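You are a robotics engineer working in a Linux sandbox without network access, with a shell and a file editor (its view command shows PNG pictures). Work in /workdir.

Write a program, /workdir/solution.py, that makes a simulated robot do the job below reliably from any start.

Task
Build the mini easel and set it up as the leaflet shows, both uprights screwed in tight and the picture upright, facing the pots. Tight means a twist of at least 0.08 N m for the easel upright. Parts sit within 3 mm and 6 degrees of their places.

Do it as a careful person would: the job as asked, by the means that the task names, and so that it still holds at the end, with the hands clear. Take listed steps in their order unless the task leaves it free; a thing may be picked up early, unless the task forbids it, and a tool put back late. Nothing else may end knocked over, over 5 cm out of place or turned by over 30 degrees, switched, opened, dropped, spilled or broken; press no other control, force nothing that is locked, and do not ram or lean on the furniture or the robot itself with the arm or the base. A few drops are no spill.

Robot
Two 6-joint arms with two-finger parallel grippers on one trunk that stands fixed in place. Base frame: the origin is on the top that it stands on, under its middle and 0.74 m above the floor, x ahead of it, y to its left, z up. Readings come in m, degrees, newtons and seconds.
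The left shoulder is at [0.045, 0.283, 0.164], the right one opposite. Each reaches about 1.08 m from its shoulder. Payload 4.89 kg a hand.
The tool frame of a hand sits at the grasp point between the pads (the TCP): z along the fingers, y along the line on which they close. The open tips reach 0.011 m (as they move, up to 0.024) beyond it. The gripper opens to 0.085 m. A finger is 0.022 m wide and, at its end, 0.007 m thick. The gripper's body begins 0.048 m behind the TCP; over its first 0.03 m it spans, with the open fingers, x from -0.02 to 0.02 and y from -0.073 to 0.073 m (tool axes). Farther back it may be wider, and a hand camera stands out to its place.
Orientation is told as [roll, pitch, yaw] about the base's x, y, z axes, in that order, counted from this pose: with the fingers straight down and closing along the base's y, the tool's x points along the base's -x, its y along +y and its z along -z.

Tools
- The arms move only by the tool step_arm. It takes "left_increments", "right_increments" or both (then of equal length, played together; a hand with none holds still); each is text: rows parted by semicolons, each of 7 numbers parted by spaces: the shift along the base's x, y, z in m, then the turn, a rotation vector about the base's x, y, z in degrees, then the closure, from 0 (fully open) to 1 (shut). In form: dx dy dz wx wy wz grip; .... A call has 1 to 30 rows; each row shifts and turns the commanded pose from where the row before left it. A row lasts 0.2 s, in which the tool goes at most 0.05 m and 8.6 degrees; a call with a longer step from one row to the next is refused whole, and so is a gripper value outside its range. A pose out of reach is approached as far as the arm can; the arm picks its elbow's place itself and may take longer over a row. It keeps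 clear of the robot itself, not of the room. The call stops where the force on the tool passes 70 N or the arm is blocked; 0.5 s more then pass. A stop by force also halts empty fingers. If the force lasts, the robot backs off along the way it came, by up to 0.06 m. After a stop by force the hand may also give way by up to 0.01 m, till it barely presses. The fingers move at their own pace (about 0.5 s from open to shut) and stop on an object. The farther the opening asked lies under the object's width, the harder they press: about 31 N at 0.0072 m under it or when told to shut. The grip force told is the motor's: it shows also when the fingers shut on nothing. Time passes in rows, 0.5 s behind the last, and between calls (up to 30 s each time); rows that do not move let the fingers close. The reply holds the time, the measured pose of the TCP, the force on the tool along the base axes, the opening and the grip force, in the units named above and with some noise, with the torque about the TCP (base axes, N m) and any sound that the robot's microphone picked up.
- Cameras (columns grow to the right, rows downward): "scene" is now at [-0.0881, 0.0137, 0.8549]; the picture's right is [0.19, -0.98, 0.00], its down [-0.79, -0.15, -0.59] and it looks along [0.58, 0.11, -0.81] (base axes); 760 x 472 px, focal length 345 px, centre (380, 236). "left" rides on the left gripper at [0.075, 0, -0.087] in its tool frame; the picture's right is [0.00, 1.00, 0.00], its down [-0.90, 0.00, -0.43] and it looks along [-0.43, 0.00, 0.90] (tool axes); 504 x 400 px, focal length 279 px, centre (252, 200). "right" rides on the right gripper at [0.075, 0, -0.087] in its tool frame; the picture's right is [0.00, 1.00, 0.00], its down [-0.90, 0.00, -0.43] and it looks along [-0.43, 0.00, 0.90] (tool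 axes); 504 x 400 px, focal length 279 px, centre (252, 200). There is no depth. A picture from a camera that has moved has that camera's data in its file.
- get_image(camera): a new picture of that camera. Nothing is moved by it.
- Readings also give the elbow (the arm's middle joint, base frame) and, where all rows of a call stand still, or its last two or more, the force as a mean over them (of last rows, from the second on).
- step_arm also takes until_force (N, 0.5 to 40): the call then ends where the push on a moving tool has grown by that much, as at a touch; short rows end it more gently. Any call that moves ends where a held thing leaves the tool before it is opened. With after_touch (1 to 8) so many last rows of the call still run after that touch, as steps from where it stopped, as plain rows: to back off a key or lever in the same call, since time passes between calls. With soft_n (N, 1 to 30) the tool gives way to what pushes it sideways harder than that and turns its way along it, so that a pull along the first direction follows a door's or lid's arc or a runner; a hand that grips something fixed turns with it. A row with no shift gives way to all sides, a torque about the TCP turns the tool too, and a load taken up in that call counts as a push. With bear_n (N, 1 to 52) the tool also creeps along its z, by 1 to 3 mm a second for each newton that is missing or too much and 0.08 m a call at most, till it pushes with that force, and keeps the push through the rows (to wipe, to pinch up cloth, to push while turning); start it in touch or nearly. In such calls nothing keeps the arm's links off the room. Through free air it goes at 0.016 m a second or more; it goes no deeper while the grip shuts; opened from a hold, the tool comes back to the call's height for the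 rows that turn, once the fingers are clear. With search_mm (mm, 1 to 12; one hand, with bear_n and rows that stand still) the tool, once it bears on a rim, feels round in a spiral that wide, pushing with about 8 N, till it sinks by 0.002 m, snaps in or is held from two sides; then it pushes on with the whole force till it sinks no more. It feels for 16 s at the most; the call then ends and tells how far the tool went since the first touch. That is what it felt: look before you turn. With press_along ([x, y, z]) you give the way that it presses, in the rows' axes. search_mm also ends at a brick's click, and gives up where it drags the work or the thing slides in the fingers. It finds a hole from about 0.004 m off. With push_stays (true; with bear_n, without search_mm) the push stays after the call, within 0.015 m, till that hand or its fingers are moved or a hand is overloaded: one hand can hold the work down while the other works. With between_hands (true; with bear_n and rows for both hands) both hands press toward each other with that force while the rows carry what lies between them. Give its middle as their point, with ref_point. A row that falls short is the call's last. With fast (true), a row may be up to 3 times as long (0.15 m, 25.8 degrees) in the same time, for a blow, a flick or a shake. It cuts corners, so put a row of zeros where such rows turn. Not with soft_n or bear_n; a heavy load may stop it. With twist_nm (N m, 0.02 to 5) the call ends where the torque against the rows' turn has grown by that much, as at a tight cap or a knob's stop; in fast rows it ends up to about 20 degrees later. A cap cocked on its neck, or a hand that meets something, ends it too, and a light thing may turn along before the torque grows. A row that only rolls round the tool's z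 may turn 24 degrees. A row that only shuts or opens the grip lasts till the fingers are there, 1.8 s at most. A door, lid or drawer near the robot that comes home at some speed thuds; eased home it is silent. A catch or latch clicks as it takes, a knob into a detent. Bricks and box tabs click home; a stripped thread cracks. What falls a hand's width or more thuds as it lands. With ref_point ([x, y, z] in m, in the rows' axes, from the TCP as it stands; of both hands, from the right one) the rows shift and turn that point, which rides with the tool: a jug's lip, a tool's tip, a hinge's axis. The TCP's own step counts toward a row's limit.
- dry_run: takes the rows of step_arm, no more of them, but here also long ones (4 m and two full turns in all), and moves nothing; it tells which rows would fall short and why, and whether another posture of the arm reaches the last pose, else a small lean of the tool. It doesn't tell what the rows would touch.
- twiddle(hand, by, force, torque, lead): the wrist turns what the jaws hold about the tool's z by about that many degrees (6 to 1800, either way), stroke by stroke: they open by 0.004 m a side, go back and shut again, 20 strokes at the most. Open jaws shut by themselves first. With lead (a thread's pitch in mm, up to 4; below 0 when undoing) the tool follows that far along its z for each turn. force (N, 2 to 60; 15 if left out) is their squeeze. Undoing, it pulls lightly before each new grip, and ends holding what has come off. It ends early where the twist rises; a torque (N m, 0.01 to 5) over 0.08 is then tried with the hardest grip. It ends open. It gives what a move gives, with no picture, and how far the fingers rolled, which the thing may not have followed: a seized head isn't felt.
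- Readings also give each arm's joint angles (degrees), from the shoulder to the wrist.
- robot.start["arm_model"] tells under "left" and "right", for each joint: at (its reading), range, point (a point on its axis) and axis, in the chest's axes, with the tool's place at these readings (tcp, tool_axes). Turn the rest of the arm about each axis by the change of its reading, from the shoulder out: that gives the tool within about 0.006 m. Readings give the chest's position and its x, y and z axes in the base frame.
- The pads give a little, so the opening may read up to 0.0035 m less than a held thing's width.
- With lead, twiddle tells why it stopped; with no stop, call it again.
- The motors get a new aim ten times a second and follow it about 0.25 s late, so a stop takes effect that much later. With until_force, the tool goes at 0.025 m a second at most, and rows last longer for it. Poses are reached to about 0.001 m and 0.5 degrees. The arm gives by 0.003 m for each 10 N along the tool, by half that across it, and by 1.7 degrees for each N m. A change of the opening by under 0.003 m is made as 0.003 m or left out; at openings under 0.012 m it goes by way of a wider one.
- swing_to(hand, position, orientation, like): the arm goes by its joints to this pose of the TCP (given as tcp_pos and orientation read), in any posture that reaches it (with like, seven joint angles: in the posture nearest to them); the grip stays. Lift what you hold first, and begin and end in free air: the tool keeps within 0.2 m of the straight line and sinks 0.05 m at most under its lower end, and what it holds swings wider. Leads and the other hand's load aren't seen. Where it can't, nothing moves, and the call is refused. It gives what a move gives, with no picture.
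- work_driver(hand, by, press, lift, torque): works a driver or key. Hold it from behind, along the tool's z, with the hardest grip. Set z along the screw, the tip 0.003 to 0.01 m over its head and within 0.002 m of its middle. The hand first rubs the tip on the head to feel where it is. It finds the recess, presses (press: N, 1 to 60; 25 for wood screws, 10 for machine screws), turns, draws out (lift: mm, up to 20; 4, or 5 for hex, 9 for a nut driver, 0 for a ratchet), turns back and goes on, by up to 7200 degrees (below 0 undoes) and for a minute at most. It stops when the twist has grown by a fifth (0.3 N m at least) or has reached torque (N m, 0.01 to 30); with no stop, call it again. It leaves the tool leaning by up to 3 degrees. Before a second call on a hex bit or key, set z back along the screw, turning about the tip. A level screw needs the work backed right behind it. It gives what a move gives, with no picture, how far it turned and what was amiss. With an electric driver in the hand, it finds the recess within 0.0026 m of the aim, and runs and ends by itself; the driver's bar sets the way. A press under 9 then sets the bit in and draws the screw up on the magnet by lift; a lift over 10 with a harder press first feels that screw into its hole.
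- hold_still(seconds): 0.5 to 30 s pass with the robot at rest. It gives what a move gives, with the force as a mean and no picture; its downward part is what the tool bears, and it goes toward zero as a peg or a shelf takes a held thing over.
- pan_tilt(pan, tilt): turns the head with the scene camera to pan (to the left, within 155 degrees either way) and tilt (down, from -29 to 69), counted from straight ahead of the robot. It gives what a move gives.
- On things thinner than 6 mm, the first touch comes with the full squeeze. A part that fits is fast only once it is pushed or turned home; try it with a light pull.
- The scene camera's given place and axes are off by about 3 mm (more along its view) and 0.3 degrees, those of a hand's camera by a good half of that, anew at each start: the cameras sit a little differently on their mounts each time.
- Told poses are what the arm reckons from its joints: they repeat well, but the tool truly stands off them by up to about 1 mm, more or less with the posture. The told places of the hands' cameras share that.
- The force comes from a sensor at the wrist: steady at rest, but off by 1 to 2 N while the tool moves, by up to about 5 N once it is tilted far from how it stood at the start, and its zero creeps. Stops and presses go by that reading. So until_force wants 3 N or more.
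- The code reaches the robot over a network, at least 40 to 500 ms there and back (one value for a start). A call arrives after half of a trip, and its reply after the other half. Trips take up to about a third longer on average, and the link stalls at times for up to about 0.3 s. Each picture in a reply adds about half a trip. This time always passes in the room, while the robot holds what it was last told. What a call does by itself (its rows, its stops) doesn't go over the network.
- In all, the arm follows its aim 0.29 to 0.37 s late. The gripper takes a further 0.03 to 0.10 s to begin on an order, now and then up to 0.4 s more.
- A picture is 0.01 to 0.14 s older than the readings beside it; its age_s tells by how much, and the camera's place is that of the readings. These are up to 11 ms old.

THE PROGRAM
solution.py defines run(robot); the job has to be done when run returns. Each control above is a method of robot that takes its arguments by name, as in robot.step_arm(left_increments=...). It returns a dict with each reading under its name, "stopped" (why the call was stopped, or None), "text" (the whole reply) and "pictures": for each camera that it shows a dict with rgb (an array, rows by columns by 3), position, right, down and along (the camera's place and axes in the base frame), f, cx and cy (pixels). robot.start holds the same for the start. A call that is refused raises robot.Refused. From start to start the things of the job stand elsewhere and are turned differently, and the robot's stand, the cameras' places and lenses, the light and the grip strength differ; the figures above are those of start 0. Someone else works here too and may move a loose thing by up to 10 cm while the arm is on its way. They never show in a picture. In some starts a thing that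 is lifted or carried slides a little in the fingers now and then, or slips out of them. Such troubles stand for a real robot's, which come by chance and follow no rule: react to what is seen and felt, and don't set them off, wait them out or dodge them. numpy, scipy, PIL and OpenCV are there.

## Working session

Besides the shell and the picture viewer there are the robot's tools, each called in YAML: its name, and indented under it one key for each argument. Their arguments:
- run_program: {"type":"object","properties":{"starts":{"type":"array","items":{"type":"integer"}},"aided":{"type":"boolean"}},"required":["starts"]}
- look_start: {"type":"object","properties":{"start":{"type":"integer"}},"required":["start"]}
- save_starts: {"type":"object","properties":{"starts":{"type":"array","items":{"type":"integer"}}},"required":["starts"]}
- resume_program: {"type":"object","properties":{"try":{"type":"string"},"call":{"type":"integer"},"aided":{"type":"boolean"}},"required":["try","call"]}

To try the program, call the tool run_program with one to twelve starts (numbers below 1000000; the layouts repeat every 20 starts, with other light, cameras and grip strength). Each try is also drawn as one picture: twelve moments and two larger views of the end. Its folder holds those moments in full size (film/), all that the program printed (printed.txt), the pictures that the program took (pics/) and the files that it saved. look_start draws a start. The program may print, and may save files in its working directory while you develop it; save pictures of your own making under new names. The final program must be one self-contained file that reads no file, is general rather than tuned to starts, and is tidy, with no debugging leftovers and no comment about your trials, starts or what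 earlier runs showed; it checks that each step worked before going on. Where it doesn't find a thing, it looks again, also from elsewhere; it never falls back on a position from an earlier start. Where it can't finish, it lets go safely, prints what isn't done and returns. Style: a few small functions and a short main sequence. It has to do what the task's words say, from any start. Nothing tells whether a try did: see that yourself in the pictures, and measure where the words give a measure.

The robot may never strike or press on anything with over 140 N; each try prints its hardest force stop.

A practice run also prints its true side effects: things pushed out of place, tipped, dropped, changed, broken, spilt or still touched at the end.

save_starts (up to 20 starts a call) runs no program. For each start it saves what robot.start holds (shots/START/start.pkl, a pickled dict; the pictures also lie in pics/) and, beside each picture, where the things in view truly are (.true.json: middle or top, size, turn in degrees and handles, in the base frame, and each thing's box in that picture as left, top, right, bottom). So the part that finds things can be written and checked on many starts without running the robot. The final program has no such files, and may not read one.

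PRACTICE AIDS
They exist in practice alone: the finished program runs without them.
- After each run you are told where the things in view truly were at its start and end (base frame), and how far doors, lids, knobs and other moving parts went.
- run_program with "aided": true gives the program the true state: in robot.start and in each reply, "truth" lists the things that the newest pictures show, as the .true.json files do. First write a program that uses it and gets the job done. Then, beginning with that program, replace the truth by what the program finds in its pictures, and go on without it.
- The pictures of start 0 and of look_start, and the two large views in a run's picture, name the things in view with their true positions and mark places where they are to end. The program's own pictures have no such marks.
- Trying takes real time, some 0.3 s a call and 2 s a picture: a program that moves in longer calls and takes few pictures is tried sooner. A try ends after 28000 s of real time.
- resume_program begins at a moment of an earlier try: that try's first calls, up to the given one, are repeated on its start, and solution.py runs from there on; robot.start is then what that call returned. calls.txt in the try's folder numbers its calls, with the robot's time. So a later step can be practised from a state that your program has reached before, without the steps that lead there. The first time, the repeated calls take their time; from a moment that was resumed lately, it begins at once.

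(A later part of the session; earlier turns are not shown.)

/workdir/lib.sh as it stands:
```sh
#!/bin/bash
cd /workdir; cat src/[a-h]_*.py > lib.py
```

```bash
cd /workdir && cat src/d_arm.py src/e_see.py
```

```text
# ---------------------------------------------------------------- moving

def camera_pose(picture):
    turned = np.column_stack([picture[key] for key in ('right', 'down', 'along')])
    return pose(Rotation.from_matrix(turned).as_matrix(), 1000 * np.array(picture['position']))


class Arm:
    """One arm: its readings, the room that it has, and its moves."""

    def __init__(self, robot, name):
        self.robot, self.name, self.side = robot, name, 1 if name == 'left' else -1
        self.held, self.hold = None, None   # the thing in the fingers and its pose in the tool frame
        self.other, self.width = None, 85
        self.read(robot.start)
        self.home = shift(500, self.side * 330, 380) @ DOWN
        self.eye = inv(self.pose) @ camera_pose(robot.start['pictures'][name])
        self.mount = SAME                   # how far the camera truly sits from its told place

    def read(self, reply):
        turned = Rotation.from_euler('xyz', reply[self.name + '_orientation'], degrees=True)
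        self.pose = pose(turned.as_matrix(), 1000 * np.array(reply[self.name + '_tcp_pos'])) @ DOWN
        self.opening = 1000 * reply[self.name + '_opening']
        self.force = np.array(reply[self.name + '_wrist_force'])
        if self.held and self.opening < self.grip_width - 4.5:
            self.held.pose, self.held = None, None
        if self.held:
            self.held.pose = self.pose @ self.hold

    def call(self, control, **arguments):
        """Calls a control of the robot and reads the reply."""
        try:
            reply = getattr(self.robot, control)(**arguments)
        except self.robot.Refused as refusal:
            raise Trouble('a move was refused: %s' % refusal)
        held = self.held
        self.read(reply)
        if held and not self.held:
            raise Trouble('the %s slipped out of the fingers' % held.name)
        return reply

    def balls(self, tool, fingers=True):
        """The whole arm at this tool pose, coarsely."""
        centres, radii = arm_balls(self.side, tool[None])[:2]
        hand = np.array([(0, 0, -130, 45), (70, 0, -100, 35)]
                        + fingers * [(0, 0, -10, 35), *product([0], (-35, 35), (-75, -30), [40])])
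        return np.vstack([centres[0], apply(tool, hand[:, :3])]), np.r_[radii, hand[:, 3]]

    def room(self, tools, things, opening=None, load=None, beside=None, snug=False):
        """For each tool pose, the least room left to things, the table, the other arm and the joints' limits.

        load: points of a held thing in the tool frame; beside: the other arm's tool pose, if not the present one.
        The arm's links count their room threefold, and with snug so do the finger tips.
        """
        tools = np.reshape(tools, (-1, 4, 4))
        links, sizes, _, slack = arm_balls(self.side, tools)
        hand = hand_balls(round(np.clip(self.width if opening is None else opening, 0, 85)))
        weights = np.r_[np.full(len(sizes), 3), np.where(snug & (hand[:, 2] > -10), 3, 1)]
        if load is not None:
            hand = np.vstack([hand, np.column_stack([load, np.full(len(load), 2)])])
            weights = np.r_[weights, np.ones(len(load))]
        centres, radii = np.hstack([links, apply(tools, hand[:, :3])]), np.r_[sizes, hand[:, 3]]
        few = np.r_[0:len(sizes), len(sizes):len(radii):7]
        others, other_radii = self.other.balls(self.other.pose if beside is None else beside)
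        apart = cdist(centres[:, few].reshape(-1, 3), others).reshape(len(tools), len(few), -1) - other_radii
        return np.min([3 * slack, (gaps(centres, radii, things) * weights).min(1), (apart.min(2) - radii[few]).min(1)], axis=0)

    def leg(self, start, end, pace=40):
        """The poses from start to end that keep the wrist's roll within its range, or None."""
        for poses in sorted((glide(start, end, laps, pace) for laps in (0, -1, 1)), key=len):
            roll = arm_balls(self.side, np.concatenate([start[None], poses]))[2]
            if np.abs(np.diff(roll)).max() < 40:
                return poses

    def ways(self, start, goal):
        """Chains of poses from start to goal: straight, over the things, or round by a place in between."""
        def lifted(frame, height):
            return shift(z=max(0, height - frame[2, 3])) @ frame

        heights = np.arange(min(start[2, 3], goal[2, 3]) + 45, 520, 45)
        yield [start, goal]
        for height in heights:
            yield [start, lifted(start, height), lifted(goal, height), goal]
        for height, (x, y), like in product(heights[::2], [(620, 150), (480, 330)], (start, goal)):
            midway = shift(x, self.side * y, height) @ turn(Z, heading(like @ turn(Z, 90)) - 90) @ turn(X, 180)
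            yield [start, lifted(start, height), midway, lifted(goal, height), goal]

    def route(self, goal, things):
        """The first way to the goal with ample room, else the roomiest free one, else None."""
        things = [thing for thing in things if thing is not self.held]
        load = apply(self.hold, self.held.skin) if self.held else None
        ends, best = np.array([self.pose, goal]), (-np.inf, None)
        end_room = self.room(ends, things, load=load)
        for way in self.ways(*ends):
            pairs = [(a, b) for a, b in zip(way, way[1:]) if not np.allclose(a, b)] or [ends]
            legs = [self.leg(a, b, 15) for a, b in pairs]
            if any(leg is None for leg in legs):
                continue
            poses = np.concatenate(legs)
            room = self.room(poses, things, load=load)
            away = norm(poses[:, None, :3, 3] - ends[:, :3, 3], axis=-1)
            spare = (room - np.minimum(25, (end_room - 3 + 0.15 * away).min(1))).min()
            if room.min() >= min(3, end_room[0] - 1) and spare > best[0]:
                best = spare, np.concatenate([self.leg(a, b) for a, b in pairs])
                if spare >= 0:
                    break
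        return best[1]

    def play(self, poses, **guards):
        """Sends the poses as rows, and tells why the arm stopped early, if it did."""
        grip = np.clip(1 - self.width / 85, 0, 1)
        for first in range(0, len(poses), 30):
            chain = [self.pose, *poses[first:first + 30]]
            rows = [np.r_[between(a, b) * ([0.001] * 3 + [1] * 3), grip] for a, b in zip(chain, chain[1:])]
            text = '; '.join(' '.join('%.6f' % value for value in row) for row in rows)
            stopped = self.call('step_arm', **{self.name + '_increments': text}, **guards)['stopped']
            if stopped:
                return stopped

    def line(self, goal, pace=40, **guards):
        return self.play(glide(self.pose, goal, pace=pace), **guards)

    def settle(self, goal):
        """Comes down on a near pose in slow moves, for the arm ignores very small corrections."""
        if self.pose[2, 3] < goal[2, 3] + 6:
            self.line(shift(z=7) @ goal, 10)
        self.line(shift(z=3) @ goal, 2.5)
        self.line(goal, 2)

    def travel(self, goal, things):
        """Goes to the goal round the things, and tells whether there was a way."""
        poses = self.route(goal, things)
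        if poses is None:
            return False
        stopped = self.play(poses)
        miss = between(self.pose, goal)
        if stopped or norm(miss[:3]) > 8 or norm(miss[3:]) > 4:
            raise Trouble('the %s arm did not get there (%s)' % (self.name, stopped))
        return True

    def fingers(self, width):
        self.width = width
        self.play([self.pose])

    def take(self, thing, width):
        """Shuts the fingers, and tells whether they hold something of that width."""
        self.fingers(0)
        if width - min(4.5, width * 0.7) < self.opening < width + 3:
            self.held, self.hold, self.grip_width = thing, inv(self.pose) @ thing.pose, width
        return self.held is thing

    def release(self, spare=14):
        self.held = None
        self.fingers(self.opening + spare)

    def sight(self, tool, points, things):
        """The share of the points that the camera would show from this tool pose, clear of the fingers."""
        camera = tool @ self.eye
        x, y, depth = apply(inv(camera), points).T
        seen = (np.abs(x) < 0.85 * depth) & (y > -0.68 * depth) & (y < 0.13 * depth)
        for thing in things:
            frame = tool @ self.hold if thing is self.held else thing.pose
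            for solid in thing.solids:
                seen &= ~solid.hides(frame, camera[:3, 3], points)
        return seen.mean()


def viewpoint(target, distance, yaw=0, tilt=0):
    """The tool pose that shows the target well, from that distance."""
    return shift(*target) @ turn(Z, yaw) @ turn(Y, tilt) @ DOWN @ shift(0.2 * distance - 75, 0, 87 - distance)


# ---------------------------------------------------------------- seeing

# Colours as log(red / green) and log(blue / green) less the table's, and how far they scatter.
COLOURS = {'table': (0, 0, 0.06), 'wood': (0.19, -0.19, 0.11), 'green': (-0.43, 0, 0.2), 'white': (-0.1, 0.17, 0.1),
           'pink': (0.4, 0.35, 0.22), 'blue': (-0.7, 0.9, 0.55), 'steel': (-0.1, 0.2, 0.12)}
TABLE_GRID = shift(-100, -760, 0) @ np.diag([2.5, 2.5, 1, 1]), (340, 608)


# How far a thing may be off in shift and turn: flat on the table, level at any height, anyhow, in the fingers.
FLAT, LEVEL, LOOSE = (10, 10, 0.3, 0.05, 0.05, 10), (10, 10, 6, 0.05, 0.05, 10), (10, 10, 8, 15, 15, 15)
GRIPPED = (4, 0.5, 3, 0.3, 4, 0.3)


class View:
    """A picture, its camera, and the pixels that the robot itself leaves free."""

    def __init__(self, picture, arms, arm=None, tone=None):
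        self.told, self.arm, self.rgb = camera_pose(picture), arm, np.asarray(picture['rgb'], np.float32)
        self.lens = np.array([[picture['f'], 0, picture['cx'] - 0.5], [0, picture['f'], picture['cy'] - 0.5], [0, 0, 1]])
        logs = np.log(cv2.GaussianBlur(self.rgb, (0, 0), 0.7) + 4)
        self.chroma = logs[..., ::2] - logs[..., 1:2]
        self.free = np.ones(self.rgb.shape[:2], np.uint8)
        bodies = [apply(each.pose, solid.corners) for each in arms for solid in hand_solids(round(np.clip(each.opening, 0, 85)))]
        ball = 1.15 * np.vstack([apply(turn(axis, 90), circle(1, 12)) for axis in (X, Y, Z)])
        bodies += [centre + radius * ball for each in arms if each is not arm for centre, radius in zip(*each.balls(each.pose, False))]
        self.free = self.clear_of(bodies, 4)
        if tone is None:
            table = self.free > self.clear_of([list(product((320, 700), (-490, 490), [0]))])
            tone = np.median(self.chroma[table], axis=0)
        self.tone = tone

    @property
    def camera(self):
        return self.told @ self.arm.mount if self.arm else self.told

    def project(self, points):
        """Pixels and depths of points."""
        local = apply(inv(self.camera), points) @ self.lens.T
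        return local[:, :2] / np.maximum(local[:, 2:], 1), local[:, 2]

    def clear_of(self, bodies, margin=0):
        """The free pixels that none of these convex bodies covers."""
        mask = np.zeros_like(self.free)
        for corners in map(np.array, bodies):
            depth = self.project(corners)[1] - 15
            cuts = [corners[i] + (corners[j] - corners[i]) * depth[i] / (depth[i] - depth[j])
                    for i, j in product(np.flatnonzero(depth > 0), np.flatnonzero(depth <= 0))]
            corners = np.array([*corners[depth > 0], *cuts])
            if len(corners):
                cv2.fillConvexPoly(mask, cv2.convexHull(self.project(corners)[0].round().astype(np.int32)), 1)
        return self.free * (1 - cv2.dilate(mask, np.ones((2 * margin + 1,) * 2, np.uint8)))

    def without(self, things, margin=1):
        return self.clear_of([apply(thing.pose, solid.corners) for thing in things for solid in thing.solids], margin)

    def likeness(self, colour, chroma):
        *centre, scatter = COLOURS[colour]
        return 1 / (1 + (((chroma - self.tone - centre) / scatter) ** 2).sum(-1) ** 2)

    def from_above(self, image, height):
        """An image of this camera, laid on the level plane at that height."""
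        frame = inv(self.camera) @ shift(z=height) @ TABLE_GRID[0]
        warp = self.lens @ frame[:3, [1, 0, 3]]
        rows, columns = TABLE_GRID[1]
        flat = cv2.warpPerspective(image.astype(np.float32), warp, (columns, rows), flags=cv2.WARP_INVERSE_MAP | 1)
        return flat * (warp[2, 0] * np.arange(columns) + warp[2, 1] * np.arange(rows)[:, None] + warp[2, 2] > 0)


def outline(view, thing, things, gap=4):
    """Points on the thing's visible outline and hole rims.

    Each comes with its outward image direction, its colour, whether it is on a rim and whether its own colour lies behind it.
    """
    eye, found = view.camera[:3, 3], []
    loops = [(apply(thing.pose, solid.corners), solid, 1) for solid in thing.solids]
    for x, y, z, radius, facing in thing.holes:
        rim = apply(thing.pose, circle(radius) + (x, y, z))
        if facing * unit(eye - rim[0]) @ thing.pose[:3, 2] > 0.35:
            loops.append((rim, thing.solids[0], -1))
    for corners, solid, sign in loops:
        pixels, depth = view.project(corners)
        order = cv2.convexHull(pixels.astype(np.float32), returnPoints=False)[:, 0]
        a, b = order, np.roll(order, -1)
        lengths = norm(pixels[b] - pixels[a], axis=1) * (np.minimum(depth[a], depth[b]) > 10)
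        ends = np.cumsum(lengths)
        at = np.arange(1, ends[-1], max(ends[-1] / 400, gap if sign > 0 else gap / 2))
        i = np.searchsorted(ends, at)
        share = (1 - (ends[i] - at) / lengths[i]) / depth[b[i]]
        share = share / (share + (ends[i] - at) / lengths[i] / depth[a[i]])
        points = corners[a[i]] + share[:, None] * (corners[b[i]] - corners[a[i]])
        normals = sign * unit(pixels[b[i]] - pixels[a[i]])[:, ::-1] * (1, -1)
        spots = view.project(points)[0].round().astype(int)
        keep = ((spots > 3) & (spots < np.array(view.free.shape[::-1]) - 4)).all(1)
        keep[keep] = view.free[spots[keep, 1], spots[keep, 0]] > 0
        beside = points + np.c_[normals, np.zeros(len(normals))] @ view.camera[:3, :3].T * (0.6 if sign > 0 else 0)
        faint = np.zeros(len(points), bool)
        for other in things:
            for piece in other.solids:
                if piece is not solid or other is not thing:
                    keep &= ~piece.hides(other.pose, eye, beside)
                    if sign > 0 and piece.colour == solid.colour:
                        behind = piece.hides(other.pose, eye, eye + 10 * (beside - eye))
                        keep &= ~behind | (other is not thing)
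                        faint |= behind
        found += [(points[i], normals[i], solid.colour, sign < 0, faint[i]) for i in np.flatnonzero(keep)]
    return [np.array(column) for column in zip(*found)]


def find_edges(view, pixels, normals, colours, reach):
    """Along each normal, the offset of the likeliest border of that colour, and how clear it is."""
    offsets = np.arange(-reach - 3, reach + 3.1, 0.5)
    line = pixels[:, None] + offsets[:, None] * normals[:, None]
    sideways = normals[:, None, ::-1] * (1, -1)
    sample = lambda image, at: cv2.remap(image, at.astype(np.float32), None, cv2.INTER_LINEAR, borderMode=cv2.BORDER_REPLICATE)
    rgb = np.mean([sample(view.rgb, line + k * sideways) for k in (-1.2, 0, 1.2)], axis=0)
    opponent = rgb @ np.array([[2, -2, 0], [0, -2, 2], [0.33, 0.33, 0.33]]).T / (rgb.mean((1, 2), keepdims=True) + 30)
    slope = norm(opponent[:, 4:] - opponent[:, :-4], axis=-1)[:, 2:-2]
    chroma, like = sample(view.chroma, line), np.zeros(line.shape[:2])
    for colour in set(colours):
        like[colours == colour] = view.likeness(colour, chroma[colours == colour])
    inner, outer = like[:, :-8], like[:, 8:]
    clear = np.sqrt(slope) * (0.15 + inner) * (1 - 0.6 * outer) * (sample(view.free, line) > 0)[:, 4:-4]
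    peaks = (slope[:, 1:-1] >= slope[:, 2:]) & (slope[:, 1:-1] > slope[:, :-2])
    offsets = offsets[5:-5]
    best = (clear[:, 1:-1] * peaks * np.exp(-0.5 * (offsets / reach) ** 2)).argmax(1)
    rows = np.arange(len(best))
    before, peak, after = (slope[rows, best + k] for k in range(3))
    fine = 0.25 * (before - after) / np.minimum(before - 2 * peak + after, -1e-6)
    return offsets[best] + fine.clip(-0.3, 0.3), clear[rows, best + 1] * peaks[rows, best] * (peak > 0.05)


def fit(group, views, things, spread, reach=12, pivot=None, calibrate=False):
    """Moves a rigid group of things until its outline lies on the pictures' edges.

    spread: how far it may be off, in the pivot's frame; reach: how far, in mm, edges are sought at first;
    calibrate: also corrects the camera's mount.
    Returns the share of the outline, and of the hole rims, that is confirmed.
    """
    start, moved, arm = [thing.pose for thing in group], np.zeros(12), views[0].arm
    pivot = shift(*group[0].centre()) if pivot is None else pivot
    mount = as_step(arm.mount) if calibrate else np.zeros(6)
    stiffness = 1 / np.r_[spread, np.array([2, 2, 2, 0.2, 0.2, 0.2]) * (1 if calibrate else 1e-3)] ** 2
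    near = [thing for thing in things if thing not in group and None not in thing.colours] + group
    for stage in (1, 0.7, 0.45, 0.3, 0.15, 0.05, 0):
        rows = []
        for view, thing in product(views, group):
            seen = outline(view, thing, near)
            if seen:
                points, normals, colours, rims, faint = seen
                pixels, depth = view.project(points)
                scale = view.lens[0, 0] / depth
                offsets, clear = find_edges(view, pixels, normals, colours, round(2.5 + stage * reach * scale.mean()))
                local = np.c_[normals, -((pixels - view.lens[:2, 2]) * normals).sum(1) / view.lens[0, 0]] * scale[:, None]
                push, lever = local @ view.camera[:3, :3].T @ pivot[:3, :3], apply(inv(pivot), points) - moved[:3]
                own = np.cross(apply(inv(view.camera), points), local)
                slopes = np.c_[push, np.radians(np.cross(lever, push)), -local, -np.radians(own)]
                slack = 0.6 + (0.4 if view.arm else 4) * scale + 0.5 * stage * reach * scale
                rows.append((slopes, offsets, np.minimum(clear / 0.3, 1), slack, rims, faint))
        if not rows:
            return 0, 0
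        slopes, misses, weights, slack, rims, faint = map(np.concatenate, zip(*rows))
        step = np.zeros(12)
        for width in (2, 1, 0.7, 0.5):
            trust = weights * (1 - 0.6 * faint) / (1 + ((misses - slopes @ step) / (width * slack)) ** 2) ** 2 / (2 * slack) ** 2
            step = np.linalg.solve(slopes.T * trust @ slopes + np.diag(stiffness),
                                   slopes.T * trust @ misses - stiffness * (moved + np.r_[np.zeros(6), mount]))
        moved += step
        for thing, first in zip(group, start):
            thing.pose = pivot @ nudge(moved[:6]) @ inv(pivot) @ first
        if calibrate:
            arm.mount = nudge(mount + moved[6:])
    confirmed = (np.abs(misses - slopes @ step) < slack) & (weights > 0.25)
    return confirmed.sum() / max((confirmed | ~faint).sum(), 25), confirmed[rims].sum() / max(rims.sum(), 10)


def mark_seen(thing, views):
    """How plainly the pictures show a grey or blue spot where the thing has its mark (0.5 if they cannot tell)."""
    scores = []
    for view in views if thing.mark else ():
        point = apply(thing.pose, [thing.mark])
        pixel, depth = view.project(point)
        column, row = pixel[0].round().astype(int)
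        size = int(5 * view.lens[0, 0] / max(depth[0], 50))
        patch = np.s_[max(row - size, 0):row + size + 1, max(column - size, 0):column + size + 1]
        if (size > 1 and min(row, column) > 0 and view.free[patch].sum() == (2 * size + 1) ** 2
                and not thing.solids[0].hides(thing.pose, view.camera[:3, 3], point)[0]):
            red, chroma = view.rgb[patch][..., 0] + 4, view.chroma[patch] - view.tone
            warmth = red * (1 - 0.6 * np.exp(chroma[..., 1] - chroma[..., 0]))
            scores.append(np.clip(1 - warmth.min() / (0.4 * np.median(red)), 0, 1))
    return np.mean(scores) if scores else 0.5


def spot(thing, rest, views, things, edge):
    """Where on the table the pictures show the colour and the footprint of the thing, resting that way.

    Returns the match (1 at best) and the pose.
    """
    alike = [other for other in things if other.colours & (thing.colours | {'white'})]
    corners = apply(rest, thing.corners)
    low, high = apply(rest, thing.solids[0].corners)[:, 2].min(), apply(rest, thing.solids[0].corners)[:, 2].max()
    votes, seen = 0, 0
    for view in views:
        free = view.without(alike)
        vote = np.max([view.likeness(colour, view.chroma) for colour in thing.colours - {'steel'}], axis=0) * free
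        for height in low + (high - low) * np.array([0.2, 0.55, 0.9]):
            votes, seen = votes + view.from_above(vote, height), seen + view.from_above(free, height)
    evidence, best = votes / np.maximum(seen, 2), (-1, None)
    first = int((edge - TABLE_GRID[0][1, 3]) / 2.5)
    evidence[:, :max(first, 0)] = evidence[:, first + 480:] = evidence[328:] = 0
    middle = (corners.min(0) + corners.max(0)) * (0.5, 0.5, 0)
    size = int(norm((corners - middle)[:, :2], axis=1).max() / 2.5) + 8
    standing = thing.solids[0].is_round and abs(rest[2, 2]) > 0.9
    for yaw in [0] if standing else np.arange(0, 180, min(10, 180 / size)):
        placed = turn(Z, yaw) @ shift(*-middle) @ rest
        cells = (apply(placed, thing.corners)[:, 1::-1] / 2.5 + size).round().astype(np.int32)
        inside = cv2.fillConvexPoly(np.zeros((2 * size + 1,) * 2, np.uint8), cv2.convexHull(cells), 1)
        around = cv2.dilate(inside, np.ones((13, 13), np.uint8)) - cv2.dilate(inside, np.ones((3, 3), np.uint8))
        match = cv2.filter2D(evidence, -1, inside / inside.sum() - 0.6 * around / around.sum(), borderType=0)
        row, column = np.unravel_index(match.argmax(), match.shape)
        if match[row, column] > best[0]:
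            best = match[row, column], shift(*apply(TABLE_GRID[0], [(row, column, 0)])[0]) @ placed
    return best


def refine(thing, views, things, spreads, reach):
    """Fits the thing either way round, freer only where that fits better. Returns its confirmed share and a score."""
    tries, first = [], thing.pose
    turns = [0] if thing.solids[0].is_round and abs(first[2, 2]) > 0.7 else [0, 180]
    for start in [thing.turned(turn(Z, yaw)) for yaw in turns]:
        for freedom, spread in enumerate(spreads):
            thing.pose = start
            support, rims = fit([thing], views, things, spread, reach)
            tries.append((support + rims / 2 + mark_seen(thing, views) - 0.06 * freedom, support, thing.pose))
    score, support, thing.pose = max(tries, key=lambda tried: tried[0])
    return support, score


def table_edge(view):
    """The y of the right edge of the table, which is 1200 mm long and lighter than the floor."""
    green, like = view.rgb[..., 1], view.likeness('table', view.chroma)
    light = green > 0.7 * np.median(view.from_above(green, 0)[170:310, 150:450])
    votes = view.from_above((light * (0.3 + (like > 0.1)) - 0.5) * view.free, 0)[10:320].sum(0)
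    return apply(TABLE_GRID[0], [(0, np.convolve(votes, np.ones(480), 'valid').argmax(), 0)])[0, 1]
```

```bash
cd /workdir && cat src/f_bench.py src/g_handle.py
```

```text
# ---------------------------------------------------------------- finding things

class Bench:
    """The two arms, and all that is known of the table."""

    def __init__(self, robot):
        self.robot, self.arms = robot, (Arm(robot, 'left'), Arm(robot, 'right'))
        self.arms[0].other, self.arms[1].other = self.arms[::-1]
        self.parts, self.leaflet, self.fixtures = make_parts(), make_leaflet(), []
        self.base, self.tones = self.parts['base'], {}
        self.seats = {}   # the parts that are built in, with their poses on the base

    def things(self, *but):
        return [thing for thing in (self.leaflet, *self.parts.values(), *self.fixtures)
                if thing.pose is not None and thing not in but]

    def loose(self):
        held = [arm.held for arm in self.arms]
        return [thing for thing in (self.leaflet, *self.parts.values()) if thing not in self.seats and thing not in held]

    def holder(self, part):
        return next((arm for arm in self.arms if arm.held is part), None)

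    def picture(self, arm=None):
        name = arm.name if arm else 'scene'
        view = View(self.robot.get_image(camera=name)['pictures'][name], self.arms, arm, self.tones.get(name))
        self.tones[name] = view.tone
        return view

    def go(self, arm, goals, margin=10):
        """Takes the arm to the first of these poses that has room and a free way, and tells whether there was one."""
        load = apply(arm.hold, arm.held.skin) if arm.held else None
        for goal in goals:
            if arm.room(goal, self.things(arm.held), load=load)[0] > margin and arm.travel(goal, self.things()):
                return True
        return False

    def park(self, arm):
        """Takes the arm to a high place on its own side, from where it overlooks that half of the table."""
        if not np.allclose(arm.pose, arm.home, atol=0.05):
            if self.go(arm, [viewpoint((x, arm.side * y, 0), 470, 0, 12) for y in (330, 260, 190) for x in (480, 430)]):
                arm.home = arm.pose

    def reach(self, arm, goals, margin=10):
        """Like go, with the other arm out of the way first."""
        self.park(arm.other)
        if not self.go(arm, goals, margin):
            raise NoRoom('the %s arm has no free way' % arm.name)

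    def reseat(self):
        for part, seat in self.seats.items():
            part.pose = None if self.base.pose is None else self.base.pose @ seat

    def search(self, thing, views):
        """Finds a thing anywhere on the table, or leaves its pose None."""
        best = 0, None
        for rest in thing.rests:
            match, thing.pose = spot(thing, rest, views, self.things(thing), self.edge)
            if match > 0.3:
                spreads = [FLAT] if thing in (self.base, self.leaflet) else [LEVEL, LOOSE]
                support, score = refine(thing, views, self.things(), spreads, 12 + thing.radius / 20)
                if support > 0.6 and score + match > best[0]:
                    best = score + match, thing.pose
                if support > 0.85 and match > 0.5:
                    break
        thing.pose = best[1]

    def update(self, views, things):
        """Forgets those of the things that are not where they were, and searches for all that are missing."""
        for thing in things:
            if thing.pose is not None and fit([thing], views, self.things(), FLAT, 4)[0] < 0.55:
                thing.pose = None
        self.reseat()
        for thing in things:
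            if thing.pose is None:
                self.search(thing, views)
                self.reseat()

    def survey(self, *wanted):
        """Looks over the table, and from other places as long as something is missing."""
        for arm in self.arms:
            self.park(arm)
        views = [self.picture(arm) for arm in (*self.arms, None)]
        self.update(views, self.loose())
        for (x, y), arm in product([(500, 100), (320, 350), (560, 480), (640, 200)], self.arms):
            if any(thing.pose is None for thing in self.loose()):
                self.park(arm.other)
                if self.go(arm, [viewpoint((x, arm.side * y, 0), 440, yaw, 12) for yaw in (0, 60, -60, 120, -120)]):
                    views += [self.picture(arm), self.picture()]
                    self.update(views, [thing for thing in self.loose() if thing.pose is None])
        for thing in wanted:
            if thing.pose is None:
                raise Trouble('the %s is nowhere to be seen' % thing.name)

    def look(self, arm, thing, count):
        """Close pictures of a thing, from well apart directions."""
        centre, points, views = thing.centre(), apply(thing.pose, thing.skin[::5]), []
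        tools = np.array([viewpoint(centre, distance + thing.radius, yaw, tilt)
                          for distance in (150, 230) for yaw in range(0, 360, 30) for tilt in (-15, 40)])
        tools = tools[arm.room(tools, self.things(), beside=arm.other.home) > 20]
        if not len(tools):
            raise NoRoom('the %s arm cannot get a view of the %s' % (arm.name, thing.name))
        rays = (tools @ arm.eye)[:, :3, 3] - centre
        worth = [arm.sight(tool, points, self.things(thing)) for tool in tools] - norm(rays, axis=1) / 400
        rolls = arm_balls(arm.side, tools)[2]
        for _ in range(count):
            effort = np.abs(rolls - arm_balls(arm.side, arm.pose[None])[2]) + angle(tools[:, :3, 2], arm.pose[:3, 2])
            self.reach(arm, tools[np.argsort(effort / 500 - worth)[:8]])
            views.append(self.picture(arm))
            worth += np.minimum(angle(rays, views[-1].camera[:3, 3] - centre), 40) / 40
        return views

    def measure(self, arm, part):
        """Measures a loose part from close by."""
        views = self.look(arm, part, 2)
        refine(part, views, self.things(), [LEVEL, LOOSE], 8)
        if refine(part, views, self.things(), [LEVEL, LOOSE], 2)[0] < 0.7:
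            part.pose = None
            raise Trouble('the %s is not where it was' % part.name)
        part.pose = shift(z=max(0, -apply(part.pose, part.corners)[:, 2].min())) @ part.pose

    def measure_easel(self, views):
        group = [self.base] + [part for part in self.seats if 'upright' in part.name]
        for reach in (6, 2):
            support = fit(group, views, self.things(*[arm.held for arm in self.arms]), FLAT, reach)[0]
            self.reseat()
        if support < 0.6:
            raise Trouble('the easel is not where it was')

    def measure_hold(self, arm, again=False):
        """Measures how the held thing sits in the fingers. Returns the picture, with that thing masked out."""
        view, thing, pivot = self.picture(arm), arm.held, arm.pose @ shift(z=10)
        support = fit([thing], [view], self.things(), np.array(GRIPPED) / 8, 2, pivot)[0] if again else 0
        for reach in (6, 2) if support < 0.8 else ():
            support = fit([thing], [view], self.things(), GRIPPED, reach, pivot)[0]
        if support < 0.6:
            raise BadHold('the %s has moved in the fingers' % thing.name)
        arm.hold, view.free = inv(arm.pose) @ thing.pose, view.without([thing], 4)
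        return view

    def calibrate(self, arm):
        """Corrects the camera's mount by pictures of the base from three sides."""
        views = []
        for yaw in (90, -90, 170 * arm.side):
            self.reach(arm, [viewpoint(self.base.centre(), distance, yaw + off) for off in (0, 25, -25) for distance in (280, 340)])
            views.append(self.picture(arm))
        refine(self.base, views, self.things(), [FLAT], 8)
        if fit([self.base], views, self.things(), FLAT, 4, calibrate=True)[0] < 0.7:
            arm.mount = SAME
            raise Trouble('the base is not where it was')

    def take_stock(self):
        """The first look: the leaflet and the table's edge, then all the parts and their boards."""
        view, post = self.picture(), make_post()
        post.pose = shift(310, table_edge(view))
        self.fixtures, self.edge = [post], post.pose[1, 3]
        self.update([view], [self.leaflet, self.base, self.parts['canvas']])
        self.survey(self.leaflet, self.base)
        for name, board in make_boards().items():
            if self.parts[name].pose is not None:
                marker = self.parts[name].pose
                board.pose = shift(*marker[:2, 3], -board.corners[:, 2].min()) @ turn(Z, heading(marker))
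                self.fixtures.append(board)


# ---------------------------------------------------------------- handling things

LIFT = 70 * Z


def ease(bench, arm, part, tools, way, opening, beside=None):
    """For each tool pose, how well the arm can come in from that far along the way (-inf where it cannot)."""
    steps = np.array([shift(*way * share) for share in np.linspace(0, 1, int(norm(way) / 30) + 2)])
    beside = arm.other.home if beside is None else beside
    room = arm.room(steps[:, None] @ tools, bench.things(part), opening, beside=beside, snug=True)
    room = room.reshape(len(steps), -1).min(0)
    strain = 0.04 * angle(tools[:, :3, 2], -Z) + 0.01 * np.abs(arm_balls(arm.side, tools)[2])
    return np.where(room > 0, np.minimum(room, 18) - strain, -np.inf)


def placings(bench, arm, part, hold, width):
    """The tool poses that put the part, held so, in its place, and how well each goes."""
    place, height = STEPS[part.name]
    tools = bench.base.pose @ shift(*place) @ part.twins @ inv(hold)
    return tools, ease(bench, arm, part, tools, (height + 30) * Z, width + 14)


def plan_pick(bench, part):
    """The best arm, grasp, width and opening to take the part so that it can also be built in."""
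    best = -np.inf, None
    for arm, (rank, (tool, width)) in product(bench.arms, enumerate(part.grasps)):
        placing = 0 if 'upright' in part.name else placings(bench, arm, part, inv(tool), width)[1].max()
        for spare in (18, 10) if placing > -np.inf else ():
            scores = ease(bench, arm, part, part.pose @ part.twins @ tool, LIFT, width + spare)
            score = placing + scores.max() + spare / 2 - rank / 2 + arm.side * np.clip(part.centre()[1] / 50, -4, 4)
            if score > best[0]:
                best = score, (arm, part.twins[scores.argmax()] @ tool, width, width + spare)
    if best[1] is None:
        raise NoRoom('no grasp of the %s has room' % part.name)
    return best[1]


def close_in(bench, arm, thing, tool, width, way, spread):
    """From the start of the way in: has a last look at the thing, feels its way to it and grips it."""
    view, start = bench.picture(arm), arm.pose
    for reach in (5, 2):
        support = fit([thing], [view], bench.things(), spread, reach)[0]
    if support < 0.6:
        raise Trouble('the %s has moved' % thing.name)
    goal = thing.pose @ tool
    arm.line(shift(*way * 0.7) @ goal)
    arm.play(np.concatenate([glide(arm.pose, shift(*unit(way) * 12) @ goal), glide(shift(*unit(way) * 12) @ goal, goal, pace=3)]),
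             until_force=6)
    if norm(arm.pose[:3, 3] - goal[:3, 3]) < 4 and arm.take(thing, width):
        return
    arm.fingers(width + 18)
    arm.line(start, 15)
    raise Trouble('the fingers missed the %s' % thing.name)


def fetch(bench, part):
    """Measures a loose part and picks it up."""
    if part.pose is None:
        bench.survey(part)
    bench.measure(bench.arms[int(part.centre()[1] < 0)], part)
    arm, tool, width, arm.width = plan_pick(bench, part)
    bench.reach(arm, [shift(*LIFT) @ part.pose @ tool], 0)
    close_in(bench, arm, part, tool, width, LIFT, FLAT)
    arm.line(shift(*LIFT) @ arm.pose, 15)


def aim(bench, arm, part, twin):
    """Brings the held part over its place and measures both. Returns the tool pose that puts it home."""
    place, height = STEPS[part.name]

    def home():
        return bench.base.pose @ shift(*place) @ twin @ inv(arm.hold)

    def blur(tool):
        """How badly the base shows from there, and how much of the part has the base behind it."""
        base, eye = bench.base, (tool @ arm.eye)[:3, 3]
        behind = base.solids[0].hides(base.pose, eye, eye + 10 * (apply(tool @ arm.hold, part.skin) - eye))
        top = apply(base.pose, base.skin[base.skin[:, 2] == BASE_TOP][::4] + Z)
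        return round(behind.mean() - arm.sight(tool, top, bench.things()), 1)

    aside = [shift(*step + (height + rise) * Z) @ home() for rise in (50, 120) for step in (*circle(110, 8), *circle(170, 8))]
    bench.reach(arm, sorted(aside, key=blur))
    views = [bench.measure_hold(arm)]
    bench.measure_easel(views)
    bench.reach(arm, [shift(z=height + 16) @ home()], 0)
    views.append(bench.measure_hold(arm, again=True))
    bench.measure_easel(views)
    return home()


def lower(arm, home, height):
    """Lowers the held part until it meets something, gently at both ends. Returns how far it is from home."""
    for level, pace in ((height - 10, 3), (8, 20), (-3, 2)):
        if level < arm.pose[2, 3] - home[2, 3] - 3 and arm.line(shift(z=level) @ home, pace, until_force=8):
            break
    return arm.pose[2, 3] - home[2, 3]


def build_in(bench, arm, part):
    """Puts the held part in its place and lets go."""
    height = STEPS[part.name][1]
    scores = placings(bench, arm, part, arm.hold, arm.opening)[1]
    if scores.max() == -np.inf:
        raise BadHold('the %s cannot be built in as it is held' % part.name)
    twin = part.twins[scores.argmax()]
    home = aim(bench, arm, part, twin)
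    for offset in [0 * X, *circle(1.5, 4)]:
        arm.settle(shift(*offset + (height + 6) * Z) @ home)
        if lower(arm, shift(*offset) @ home, height) < 4.5:
            arm.release()
            arm.line(shift(z=height + 40) @ home, 20)
            return
        arm.line(shift(*offset + (height + 6) * Z) @ home, 15)
    arm.line(shift(z=height + 30) @ home, 15)
    raise Trouble('the %s does not go home' % part.name)


def hand_over(bench, giver, rod):
    """Passes a rod from the hand that has it by its middle to the other, which takes it by its top."""
    taker, along = giver.other, unit(np.array([0, -giver.side, 1]))
    tool, width = grasp((0, 0, ROD_LENGTH - 33), 16)
    for x, y, z in product((580, 520, 640), (80, 0), (370, 420)):
        offer = axes((0, -giver.side, -1), along, (x, giver.side * y, z))
        scores = ease(bench, taker, rod, offer @ giver.hold @ rod.twins @ tool, 60 * along, 36, beside=offer)
        if scores.max() > 5 and bench.go(giver, [offer]):
            break
    else:
        raise NoRoom('the hands have no room to meet')
    bench.measure_hold(giver)
    tool, taker.width = rod.twins[scores.argmax()] @ tool, 36
    if not bench.go(taker, [shift(*60 * along) @ rod.pose @ tool]):
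        raise NoRoom('the hands have no room to meet')
    close_in(bench, taker, rod, tool, width, 60 * along, (3, 3, 3, 0.3, 0.3, 0.3))
    giver.release(24)
    giver.line(giver.pose @ shift(z=-70), 20)


def touch(arm, home):
    """Sets the stud down from over this pose, and returns the height at which the tool comes to rest."""
    arm.settle(shift(z=STUD_LENGTH + 4) @ home)
    arm.line(home, 1.5, until_force=4)
    arm.play([arm.pose] * 4, bear_n=4)
    return arm.pose[2, 3]


def find_socket(bench, arm, home):
    """Feels for the socket, into which the stud sinks deeper than on the wood beside it."""
    surface = touch(arm, shift(*-10 * bench.base.pose[:3, 1]) @ home)
    for offset in [0 * X, *circle(1.5, 5), *circle(3, 8)]:
        arm.line(shift(z=9) @ arm.pose, 10)
        if touch(arm, shift(*offset) @ home) < surface - 0.8:
            return True
    arm.line(shift(z=40) @ arm.pose, 10)
    return False


def screw_in(bench, arm, rod):
    """Screws the rod, held by its top, into its socket until it is tight."""
    tools, scores = placings(bench, arm, rod, arm.hold, 16)
    miss = np.abs(arm_balls(arm.side, tools)[2] + 120)
    if scores[miss.argmin()] == -np.inf:
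        raise NoRoom('the %s arm has no room over the socket' % arm.name)
    home = aim(bench, arm, rod, rod.twins[miss.argmin()])
    if not find_socket(bench, arm, home):
        raise Trouble('the %s does not find its socket' % rod.name)
    arm.play([arm.pose @ turn(Z, 8 * row) for row in range(1, 31)], bear_n=4)
    arm.held, arm.width = None, 30
    for _ in range(3):
        reply = arm.call('twiddle', hand=arm.name, by=1080, lead=PITCH, torque=0.12)
        tight = 'twist' in str(reply['stopped'])
        if tight:
            break
    arm.line(shift(z=60) @ arm.pose, 15)
    if not tight:
        raise Trouble('the %s does not get tight' % rod.name)


def confirm(bench, arm, part):
    """Looks whether the part sits in its place, and counts it as built in if so."""
    seat = shift(*STEPS[part.name][0])
    part.pose = bench.base.pose @ seat
    views = bench.look(arm, part, 1)
    support = fit([part], views, bench.things(), (2, 2, 2, 1, 1, 1), 3)[0]
    if support < 0.5:
        part.pose = None
        raise Trouble('the %s is not in its place' % part.name)
    bench.seats[part] = seat
    bench.reseat()


def install(bench, part):
    """One step of the leaflet, from wherever the part is now."""
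    if not bench.holder(part):
        fetch(bench, part)
    arm = bench.holder(part)
    if 'upright' not in part.name:
        build_in(bench, arm, part)
    else:
        if abs(arm.hold[2, 2]) < 0.7:
            hand_over(bench, arm, part)
        arm = bench.holder(part)
        screw_in(bench, arm, part)
    confirm(bench, arm, part)


def set_down(bench, arm):
    """Lays what the arm holds on a free spot of the table."""
    part, things = arm.held, bench.things(arm.held)
    spots = [np.array([x, y, 0]) for x in range(360, 660, 35) for y in np.arange(80, 1130, 35) + bench.edge]
    for place in sorted(spots, key=lambda spot: norm(spot - part.centre())):
        for rest in part.rests:
            low = apply(rest, part.corners)[:, 2].min()
            middle = apply(rest, [part.middle])[0] * (1, 1, 0) + low * Z
            poses = np.array([shift(*place) @ turn(Z, yaw) @ shift(*-middle) @ rest for yaw in range(0, 360, 30)])
            points = apply(poses, part.skin)
            free = gaps(points, 0, things, table=False).min(1) > 15
            free &= (points[..., 0].max(1) < 700) & (np.abs(points[..., 1] - bench.edge - 600).max(1) < 590)
            if free.any():
                tools = (poses[free][:, None] @ part.twins @ inv(arm.hold)).reshape(-1, 4, 4)
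                tools = tools[tools[:, 2, 2] < -0.3]
                scores = ease(bench, arm, part, tools, LIFT, arm.opening + 14) if len(tools) else np.array([-np.inf])
                if scores.max() > 0 and bench.go(arm, [shift(*LIFT) @ tools[scores.argmax()]]):
                    lower(arm, tools[scores.argmax()], 70)
                    arm.release()
                    arm.line(shift(*LIFT) @ arm.pose, 20)
                    return
    raise NoRoom('there is no free spot for the %s' % part.name)


def slide_leaflet(bench, goal):
    """Takes the leaflet's stand by its upper edge and slides it over the table to the goal."""
    leaflet, best = bench.leaflet, (0, None)
    for arm in bench.arms:
        bench.park(arm)
    bench.update([bench.picture()], [leaflet])
    stations = glide(leaflet.pose, goal, pace=30)
    for arm, (tool, width) in product(bench.arms, leaflet.grasps):
        way = -60 * (leaflet.pose @ tool)[:3, 2]
        scores = [ease(bench, arm, leaflet, (frame @ tool)[None], way, 40)[0] for frame in (leaflet.pose, goal)]
        for frame in (leaflet.pose, stations[len(stations) // 2], goal):
            ghost = copy(leaflet)
            ghost.pose = frame
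            links, sizes = arm_balls(arm.side, (frame @ tool)[None])[:2]
            scores.append(3 * gaps(links, sizes, [ghost]).min())
        if min(scores) - abs(tool[0, 3]) / 50 > best[0]:
            best = min(scores) - abs(tool[0, 3]) / 50, (arm, tool, width, way)
    if best[1] is None:
        raise NoRoom('the leaflet cannot be taken hold of')
    arm, tool, width, way = best[1]
    arm.width = 40
    bench.reach(arm, [shift(*way) @ leaflet.pose @ tool], 0)
    close_in(bench, arm, leaflet, tool, width, way, FLAT)
    arm.line(goal @ inv(arm.hold), 10)
    arm.release(36)
    arm.line(arm.pose @ shift(z=-60), 15)
    bench.park(arm)
```

```bash
cd /workdir && cat src/h_main.py src/x_debug.py; cat mk.sh lg.sh mock.py; python3 -c "
import cv2,numpy as np
for s in (0,5):
    ims=[cv2.imread(f'runs/019_start{s}/pics/00{i}_scene.png') for i in (2,4,6,8)]
    cv2.imwrite(f'view/room{s}.png',np.vstack([np.hstack(ims[:2]),np.hstack(ims[2:])]))
"
```

```text
# ---------------------------------------------------------------- the job

def persist(bench, step, *arguments, tries=5):
    """Does a step, and after a mishap takes a new look at the table and tries again."""
    for attempt in range(tries):
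        try:
            if attempt:
                bench.survey(bench.base)
            return step(*arguments)
        except Trouble as trouble:
            print('%s: %s' % (step.__name__, trouble))
            if attempt == tries - 1:
                raise
            for arm in bench.arms:
                if arm.held and (isinstance(trouble, BadHold) or attempt == 2):
                    set_down(bench, arm)


def cramped(bench):
    """Whether the leaflet keeps an arm from reaching out over its side of the table."""
    return any(arm.room(shift(520, arm.side * 450, 100) @ DOWN, [bench.leaflet])[0] < 0 for arm in bench.arms)


def run(robot):
    bench = Bench(robot)
    try:
        persist(bench, bench.take_stock)
        leaflet_place = bench.leaflet.pose
        moved = cramped(bench)
        if moved:
            persist(bench, slide_leaflet, bench, shift(max(leaflet_place[0, 3], 200)) @ turn(Z, 90))
        for arm in bench.arms:
            persist(bench, bench.calibrate, arm)
        for name in STEPS:
            persist(bench, install, bench, bench.parts[name])
        if moved:
            persist(bench, slide_leaflet, bench, leaflet_place)
    except Trouble:
        print('Not done:', ', '.join(name for name in STEPS if bench.parts[name] not in bench.seats))
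    for arm in bench.arms:
        bench.park(arm)


# ================================================================ development wrapper
import pickle, sys, time, traceback
_log = open('log.txt', 'w'); _events = []; _state = {'n': 0, 't': 0, 'truth': [], 'bench': None}
np.set_printoptions(precision=1, suppress=True, linewidth=200)
def _say(*a): _log.write('%3d %6.1f ' % (_state['n'], _state['t']) + ' '.join(map(str, a)) + '\n'); _log.flush()
def _show(T): return 'None' if T is None else '(%.1f %.1f %.1f) y%.1f l%.1f' % (*T[:3, 3], heading(T), angle(T[:3, 2], Z))
class _Robot:
    def __init__(s, r): s.r, s.start, s.Refused = r, r.start, r.Refused
    def __getattr__(s, name):
        def call(**k):
            _state['n'] += 1
            try: rep = getattr(s.r, name)(**k)
            except s.Refused as e: _say('REFUSED', name, e); raise
            _state['t'] = rep.get('time', _state['t'])
            if name == 'get_image': _state['truth'] = rep.get('truth') or []; _say('pic', k['camera']); return rep
            a = k.get('hand') or ('left' if 'left_increments' in k else 'right' if 'right_increments' in k else None)
            extra = [l for l in rep['text'].split('\n') if not l.startswith(('time', 'left_', 'right_', 'chest', 'head pan', 'left joints', 'right joints'))]
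            f = sys._getframe(1); chain = []
            while f and len(chain) < 7: chain.append(f.f_code.co_name); f = f.f_back
            who = '<'.join(c for c in chain if c not in ('call', 'play', 'persist', 'run', '_run', 'install', 'go', 'wrapped', 'travel', 'reach'))[:34]
            extra = [l for l in extra if not l.startswith('stopped in row')] + (['STOP ' + rep['stopped'][:60]] if rep.get('stopped') else [])
            for h in ([a] if a else ['left', 'right']):
                _say(name[:4], h[0], who, len(k.get(h + '_increments', '').split(';')), {q: v for q, v in k.items() if 'incr' not in q and q != 'hand'} or '',
                     1000 * np.array(rep[h + '_tcp_pos']), np.array(rep[h + '_orientation']), 'F', np.array(rep[h + '_wrist_force']), 'op %.1f' % (1000 * rep[h + '_opening']), ' | '.join(extra).replace('; the commanded pose is now the measured one', '')[:200])
            return rep
        return call
def _snapshot():
    b = _state['bench']
    return {t.name + ('' if t.name != 'board' else str(i)): t.pose for i, t in enumerate(b.things())}
_fit = fit
def fit(group, views, things, spread, reach=12, pivot=None, calibrate=False):
    before = group[0].pose
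    r = _fit(group, views, things, spread, reach, pivot, calibrate)
    t = group[0]; key = {'canvas': 'posy'}.get(t.name, t.name.split()[0])
    near = [1000 * np.array(u['centre']) for u in _state['truth'] if key in u['name'] and 'board' not in u['name']]
    err = min((t.centre() - c for c in near), key=norm) if near else ''
    who = sys._getframe(1).f_code.co_name
    if who != 'refine': _say('  fit', who, t.name, [v.key for v in views], '%.2f %.2f' % r, _show(t.pose), 'moved', between(before, t.pose), 'err', err, as_step(views[0].arm.mount) if calibrate else '')
    _events.append(dict(n=_state['n'], who=who, name=t.name, views=[v.key for v in views], before=before, after=t.pose, r=r, poses=_snapshot(), mounts=[a.mount for a in _state['bench'].arms], spread=spread, reach=reach, pivot=pivot))
    return r
_refine = refine
def refine(thing, views, things, spreads, reach):
    r = _refine(thing, views, things, spreads, reach); key = {'canvas': 'posy'}.get(thing.name, thing.name.split()[0])
    near = [1000 * np.array(u['centre']) for u in _state['truth'] if key in u['name'] and 'board' not in u['name']]
    _say('  refine', thing.name, [v.key for v in views], '%.2f %.2f' % r, _show(thing.pose), 'mark %.2f' % mark_seen(thing, views), 'err', min((thing.centre() - c for c in near), key=norm) if near else '')
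    _events.append(dict(n=_state['n'], who='refined', name=thing.name, views=[v.key for v in views], after=thing.pose, r=r, poses=_snapshot(), mounts=[a.mount for a in _state['bench'].arms]))
    return r
_spot = spot
def spot(thing, rest, *a):
    r = _spot(thing, rest, *a); _say('  spot', thing.name, '%.2f' % r[0], _show(r[1])); return r
_picture = Bench.picture; _views = {}
def _pic(self, arm=None):
    _state['bench'] = self
    v = _picture(self, arm); v.key = '%03d_%s' % (_state['n'], arm.name if arm else 'scene')
    _views[v.key] = dict(tools=[a.pose for a in self.arms], openings=[a.opening for a in self.arms], tone=v.tone, held=[a.held and a.held.name for a in self.arms], poses=_snapshot())
    return v
Bench.picture = _pic
_init = Trouble.__init__
def _trouble(self, *a): _say('TROUBLE', *a); _init(self, *a)
Trouble.__init__ = _trouble
_run = run
def run(robot):
    t0 = time.process_time()
    try: _run(_Robot(robot))
    except Exception: traceback.print_exc(file=_log); _log.flush(); print('CRASH', traceback.format_exc()[-300:])
    pickle.dump((_events, _views), open('events.pkl', 'wb'))
    print('calls', _state['n'], 'time', _state['t'], 'cpu %.0f' % (time.process_time() - t0))
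#!/bin/bash
cd /workdir; ./lib.sh; if [ "$1" = final ]; then cp lib.py solution.py; else cat lib.py src/x_debug.py $1 > solution.py; fi; python -m py_compile solution.py
#!/bin/bash
# lg.sh run start [from [to]]
f=$(printf "/workdir/runs/%03d_start%s/log.txt" $1 $2)
awk -v a=${3:-0} -v b=${4:-99999} '($1+0>=a && $1+0<=b) || !($1 ~ /^[0-9]+$/)' $f | grep -v -e ' spot ' -e 'fit update' -e ' pic ' | sed -e 's/  */ /g' -e 's/\[ /[/g' | cut -c1-${W:-200}
"""kinematic mock: perception replaced by the truth"""
import sys,time,traceback
from dv2 import *
NAMES={'posy':'canvas','clamp':'clamp','crest':'crest','beaker':'beaker','tub':'tub','collar':'collar','ledge':'ledge','upright':'upright','base':'base'}
LEAF=pickle.load(open('view/leaf.pkl','rb'))
def true_poses(n,P):
    out={'leaflet':LEAF[n][0]};cnt={}
    for t in layout(n):
        k=[v for a,v in NAMES.items() if a in t['name'] and 'board' not in t['name']]
        if not k: continue
        k=k[0]
        if k in('collar','upright'): cnt[k]=cnt.get(k,0)+1; k+=' %d'%cnt[k]
        R=turn(Z,t['yaw']) if 'upright' not in k else turn(Z,t['yaw']+90)@turn(Y,90)
        if t['tilt']>60 and 'upright' not in k: R=R@turn(Y,90)
        c=1000*np.array(t['centre'])
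        if k=='clamp' and t['tilt']<12 and c[2]<13: R=R@turn(X,-9); c[2]=9.5
        out[k]=shift(*c)@R@shift(*-P[k].middle)
    return out
class Mock:
    class Refused(Exception): pass
    def __init__(s,n):
        s.start=pickle.load(open(f'shots/{n}/start.pkl','rb')); s.st=dict(s.start); s.t=0; s.n=0; s.calls=0; s.w=0; s.pull=0
    def step_arm(s,**kw):
        s.calls+=1
        for a in ('left','right'):
            if a+'_increments' in kw:
                for row in kw[a+'_increments'].split(';'):
                    r=np.array(row.split(),float); assert norm(r[:3])<=0.05 and norm(r[3:6])<=8.6,r
                    s.st[a+'_tcp_pos']=np.array(s.st[a+'_tcp_pos'])+r[:3]
                    s.st[a+'_orientation']=(Rotation.from_rotvec(r[3:6],degrees=True)*Rotation.from_euler('xyz',s.st[a+'_orientation'],degrees=True)).as_euler('xyz',degrees=True); s.t+=max(0.2,norm(r[:3])/0.025*('until_force' in kw))
                    s.st[a+'_opening']=0.085*(1-r[6]) if r[6]<1 else s.w/1000
        s.pull=-5 if 'bear_n' in kw or s.pull==-5 and len(kw)==1 else 0
        s.t+=0.8; s.st['stopped']=None; return dict(s.st)
    def hold_still(s,seconds): s.t+=seconds; return dict(s.st,left_wrist_force=[0,0,s.pull],right_wrist_force=[0,0,s.pull])
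    def twiddle(s,**k): s.t+=90; s.pull=0; s.st[k['hand']+'_opening']=0.025; return dict(s.st,stopped='the twist')
class V:
    def __init__(s,arm): s.camera=arm.pose@arm.eye if arm else SAME
    def without(s,*a): pass
def go(n,verbose=False):
    m=Mock(n); T=true_poses(n,make_parts()); t0=time.time(); notes=[]
    def picture(s,arm=None): m.n+=1; m.t+=0.4; return V(arm)
    def search(s,thing,views): thing.pose=T.get(thing.name)
    S.Bench.picture=picture; S.Bench.search=search; S.fit=lambda *a,**k:(1,1); S.refine=lambda *a,**k:(1,1); S.table_edge=lambda v:LEAF[n][1]
    def take(s,thing,width):
        m.w=width; z=s.pose[:3,2]; notes.append('%s:%s%d'%(thing.name[:4],s.name[0],angle(z,-Z))); return TAKE(s,thing,width)
    S.Arm.take=take
    try: S.run(m)
    except Exception: traceback.print_exc()
    print('==',n,'t %d pics %d calls %d cpu %d'%(m.t,m.n,m.calls,time.time()-t0),' '.join(notes),flush=True)
TAKE=S.Arm.take
if __name__=='__main__':
    for n in map(int,sys.argv[1:]): go(n)
```

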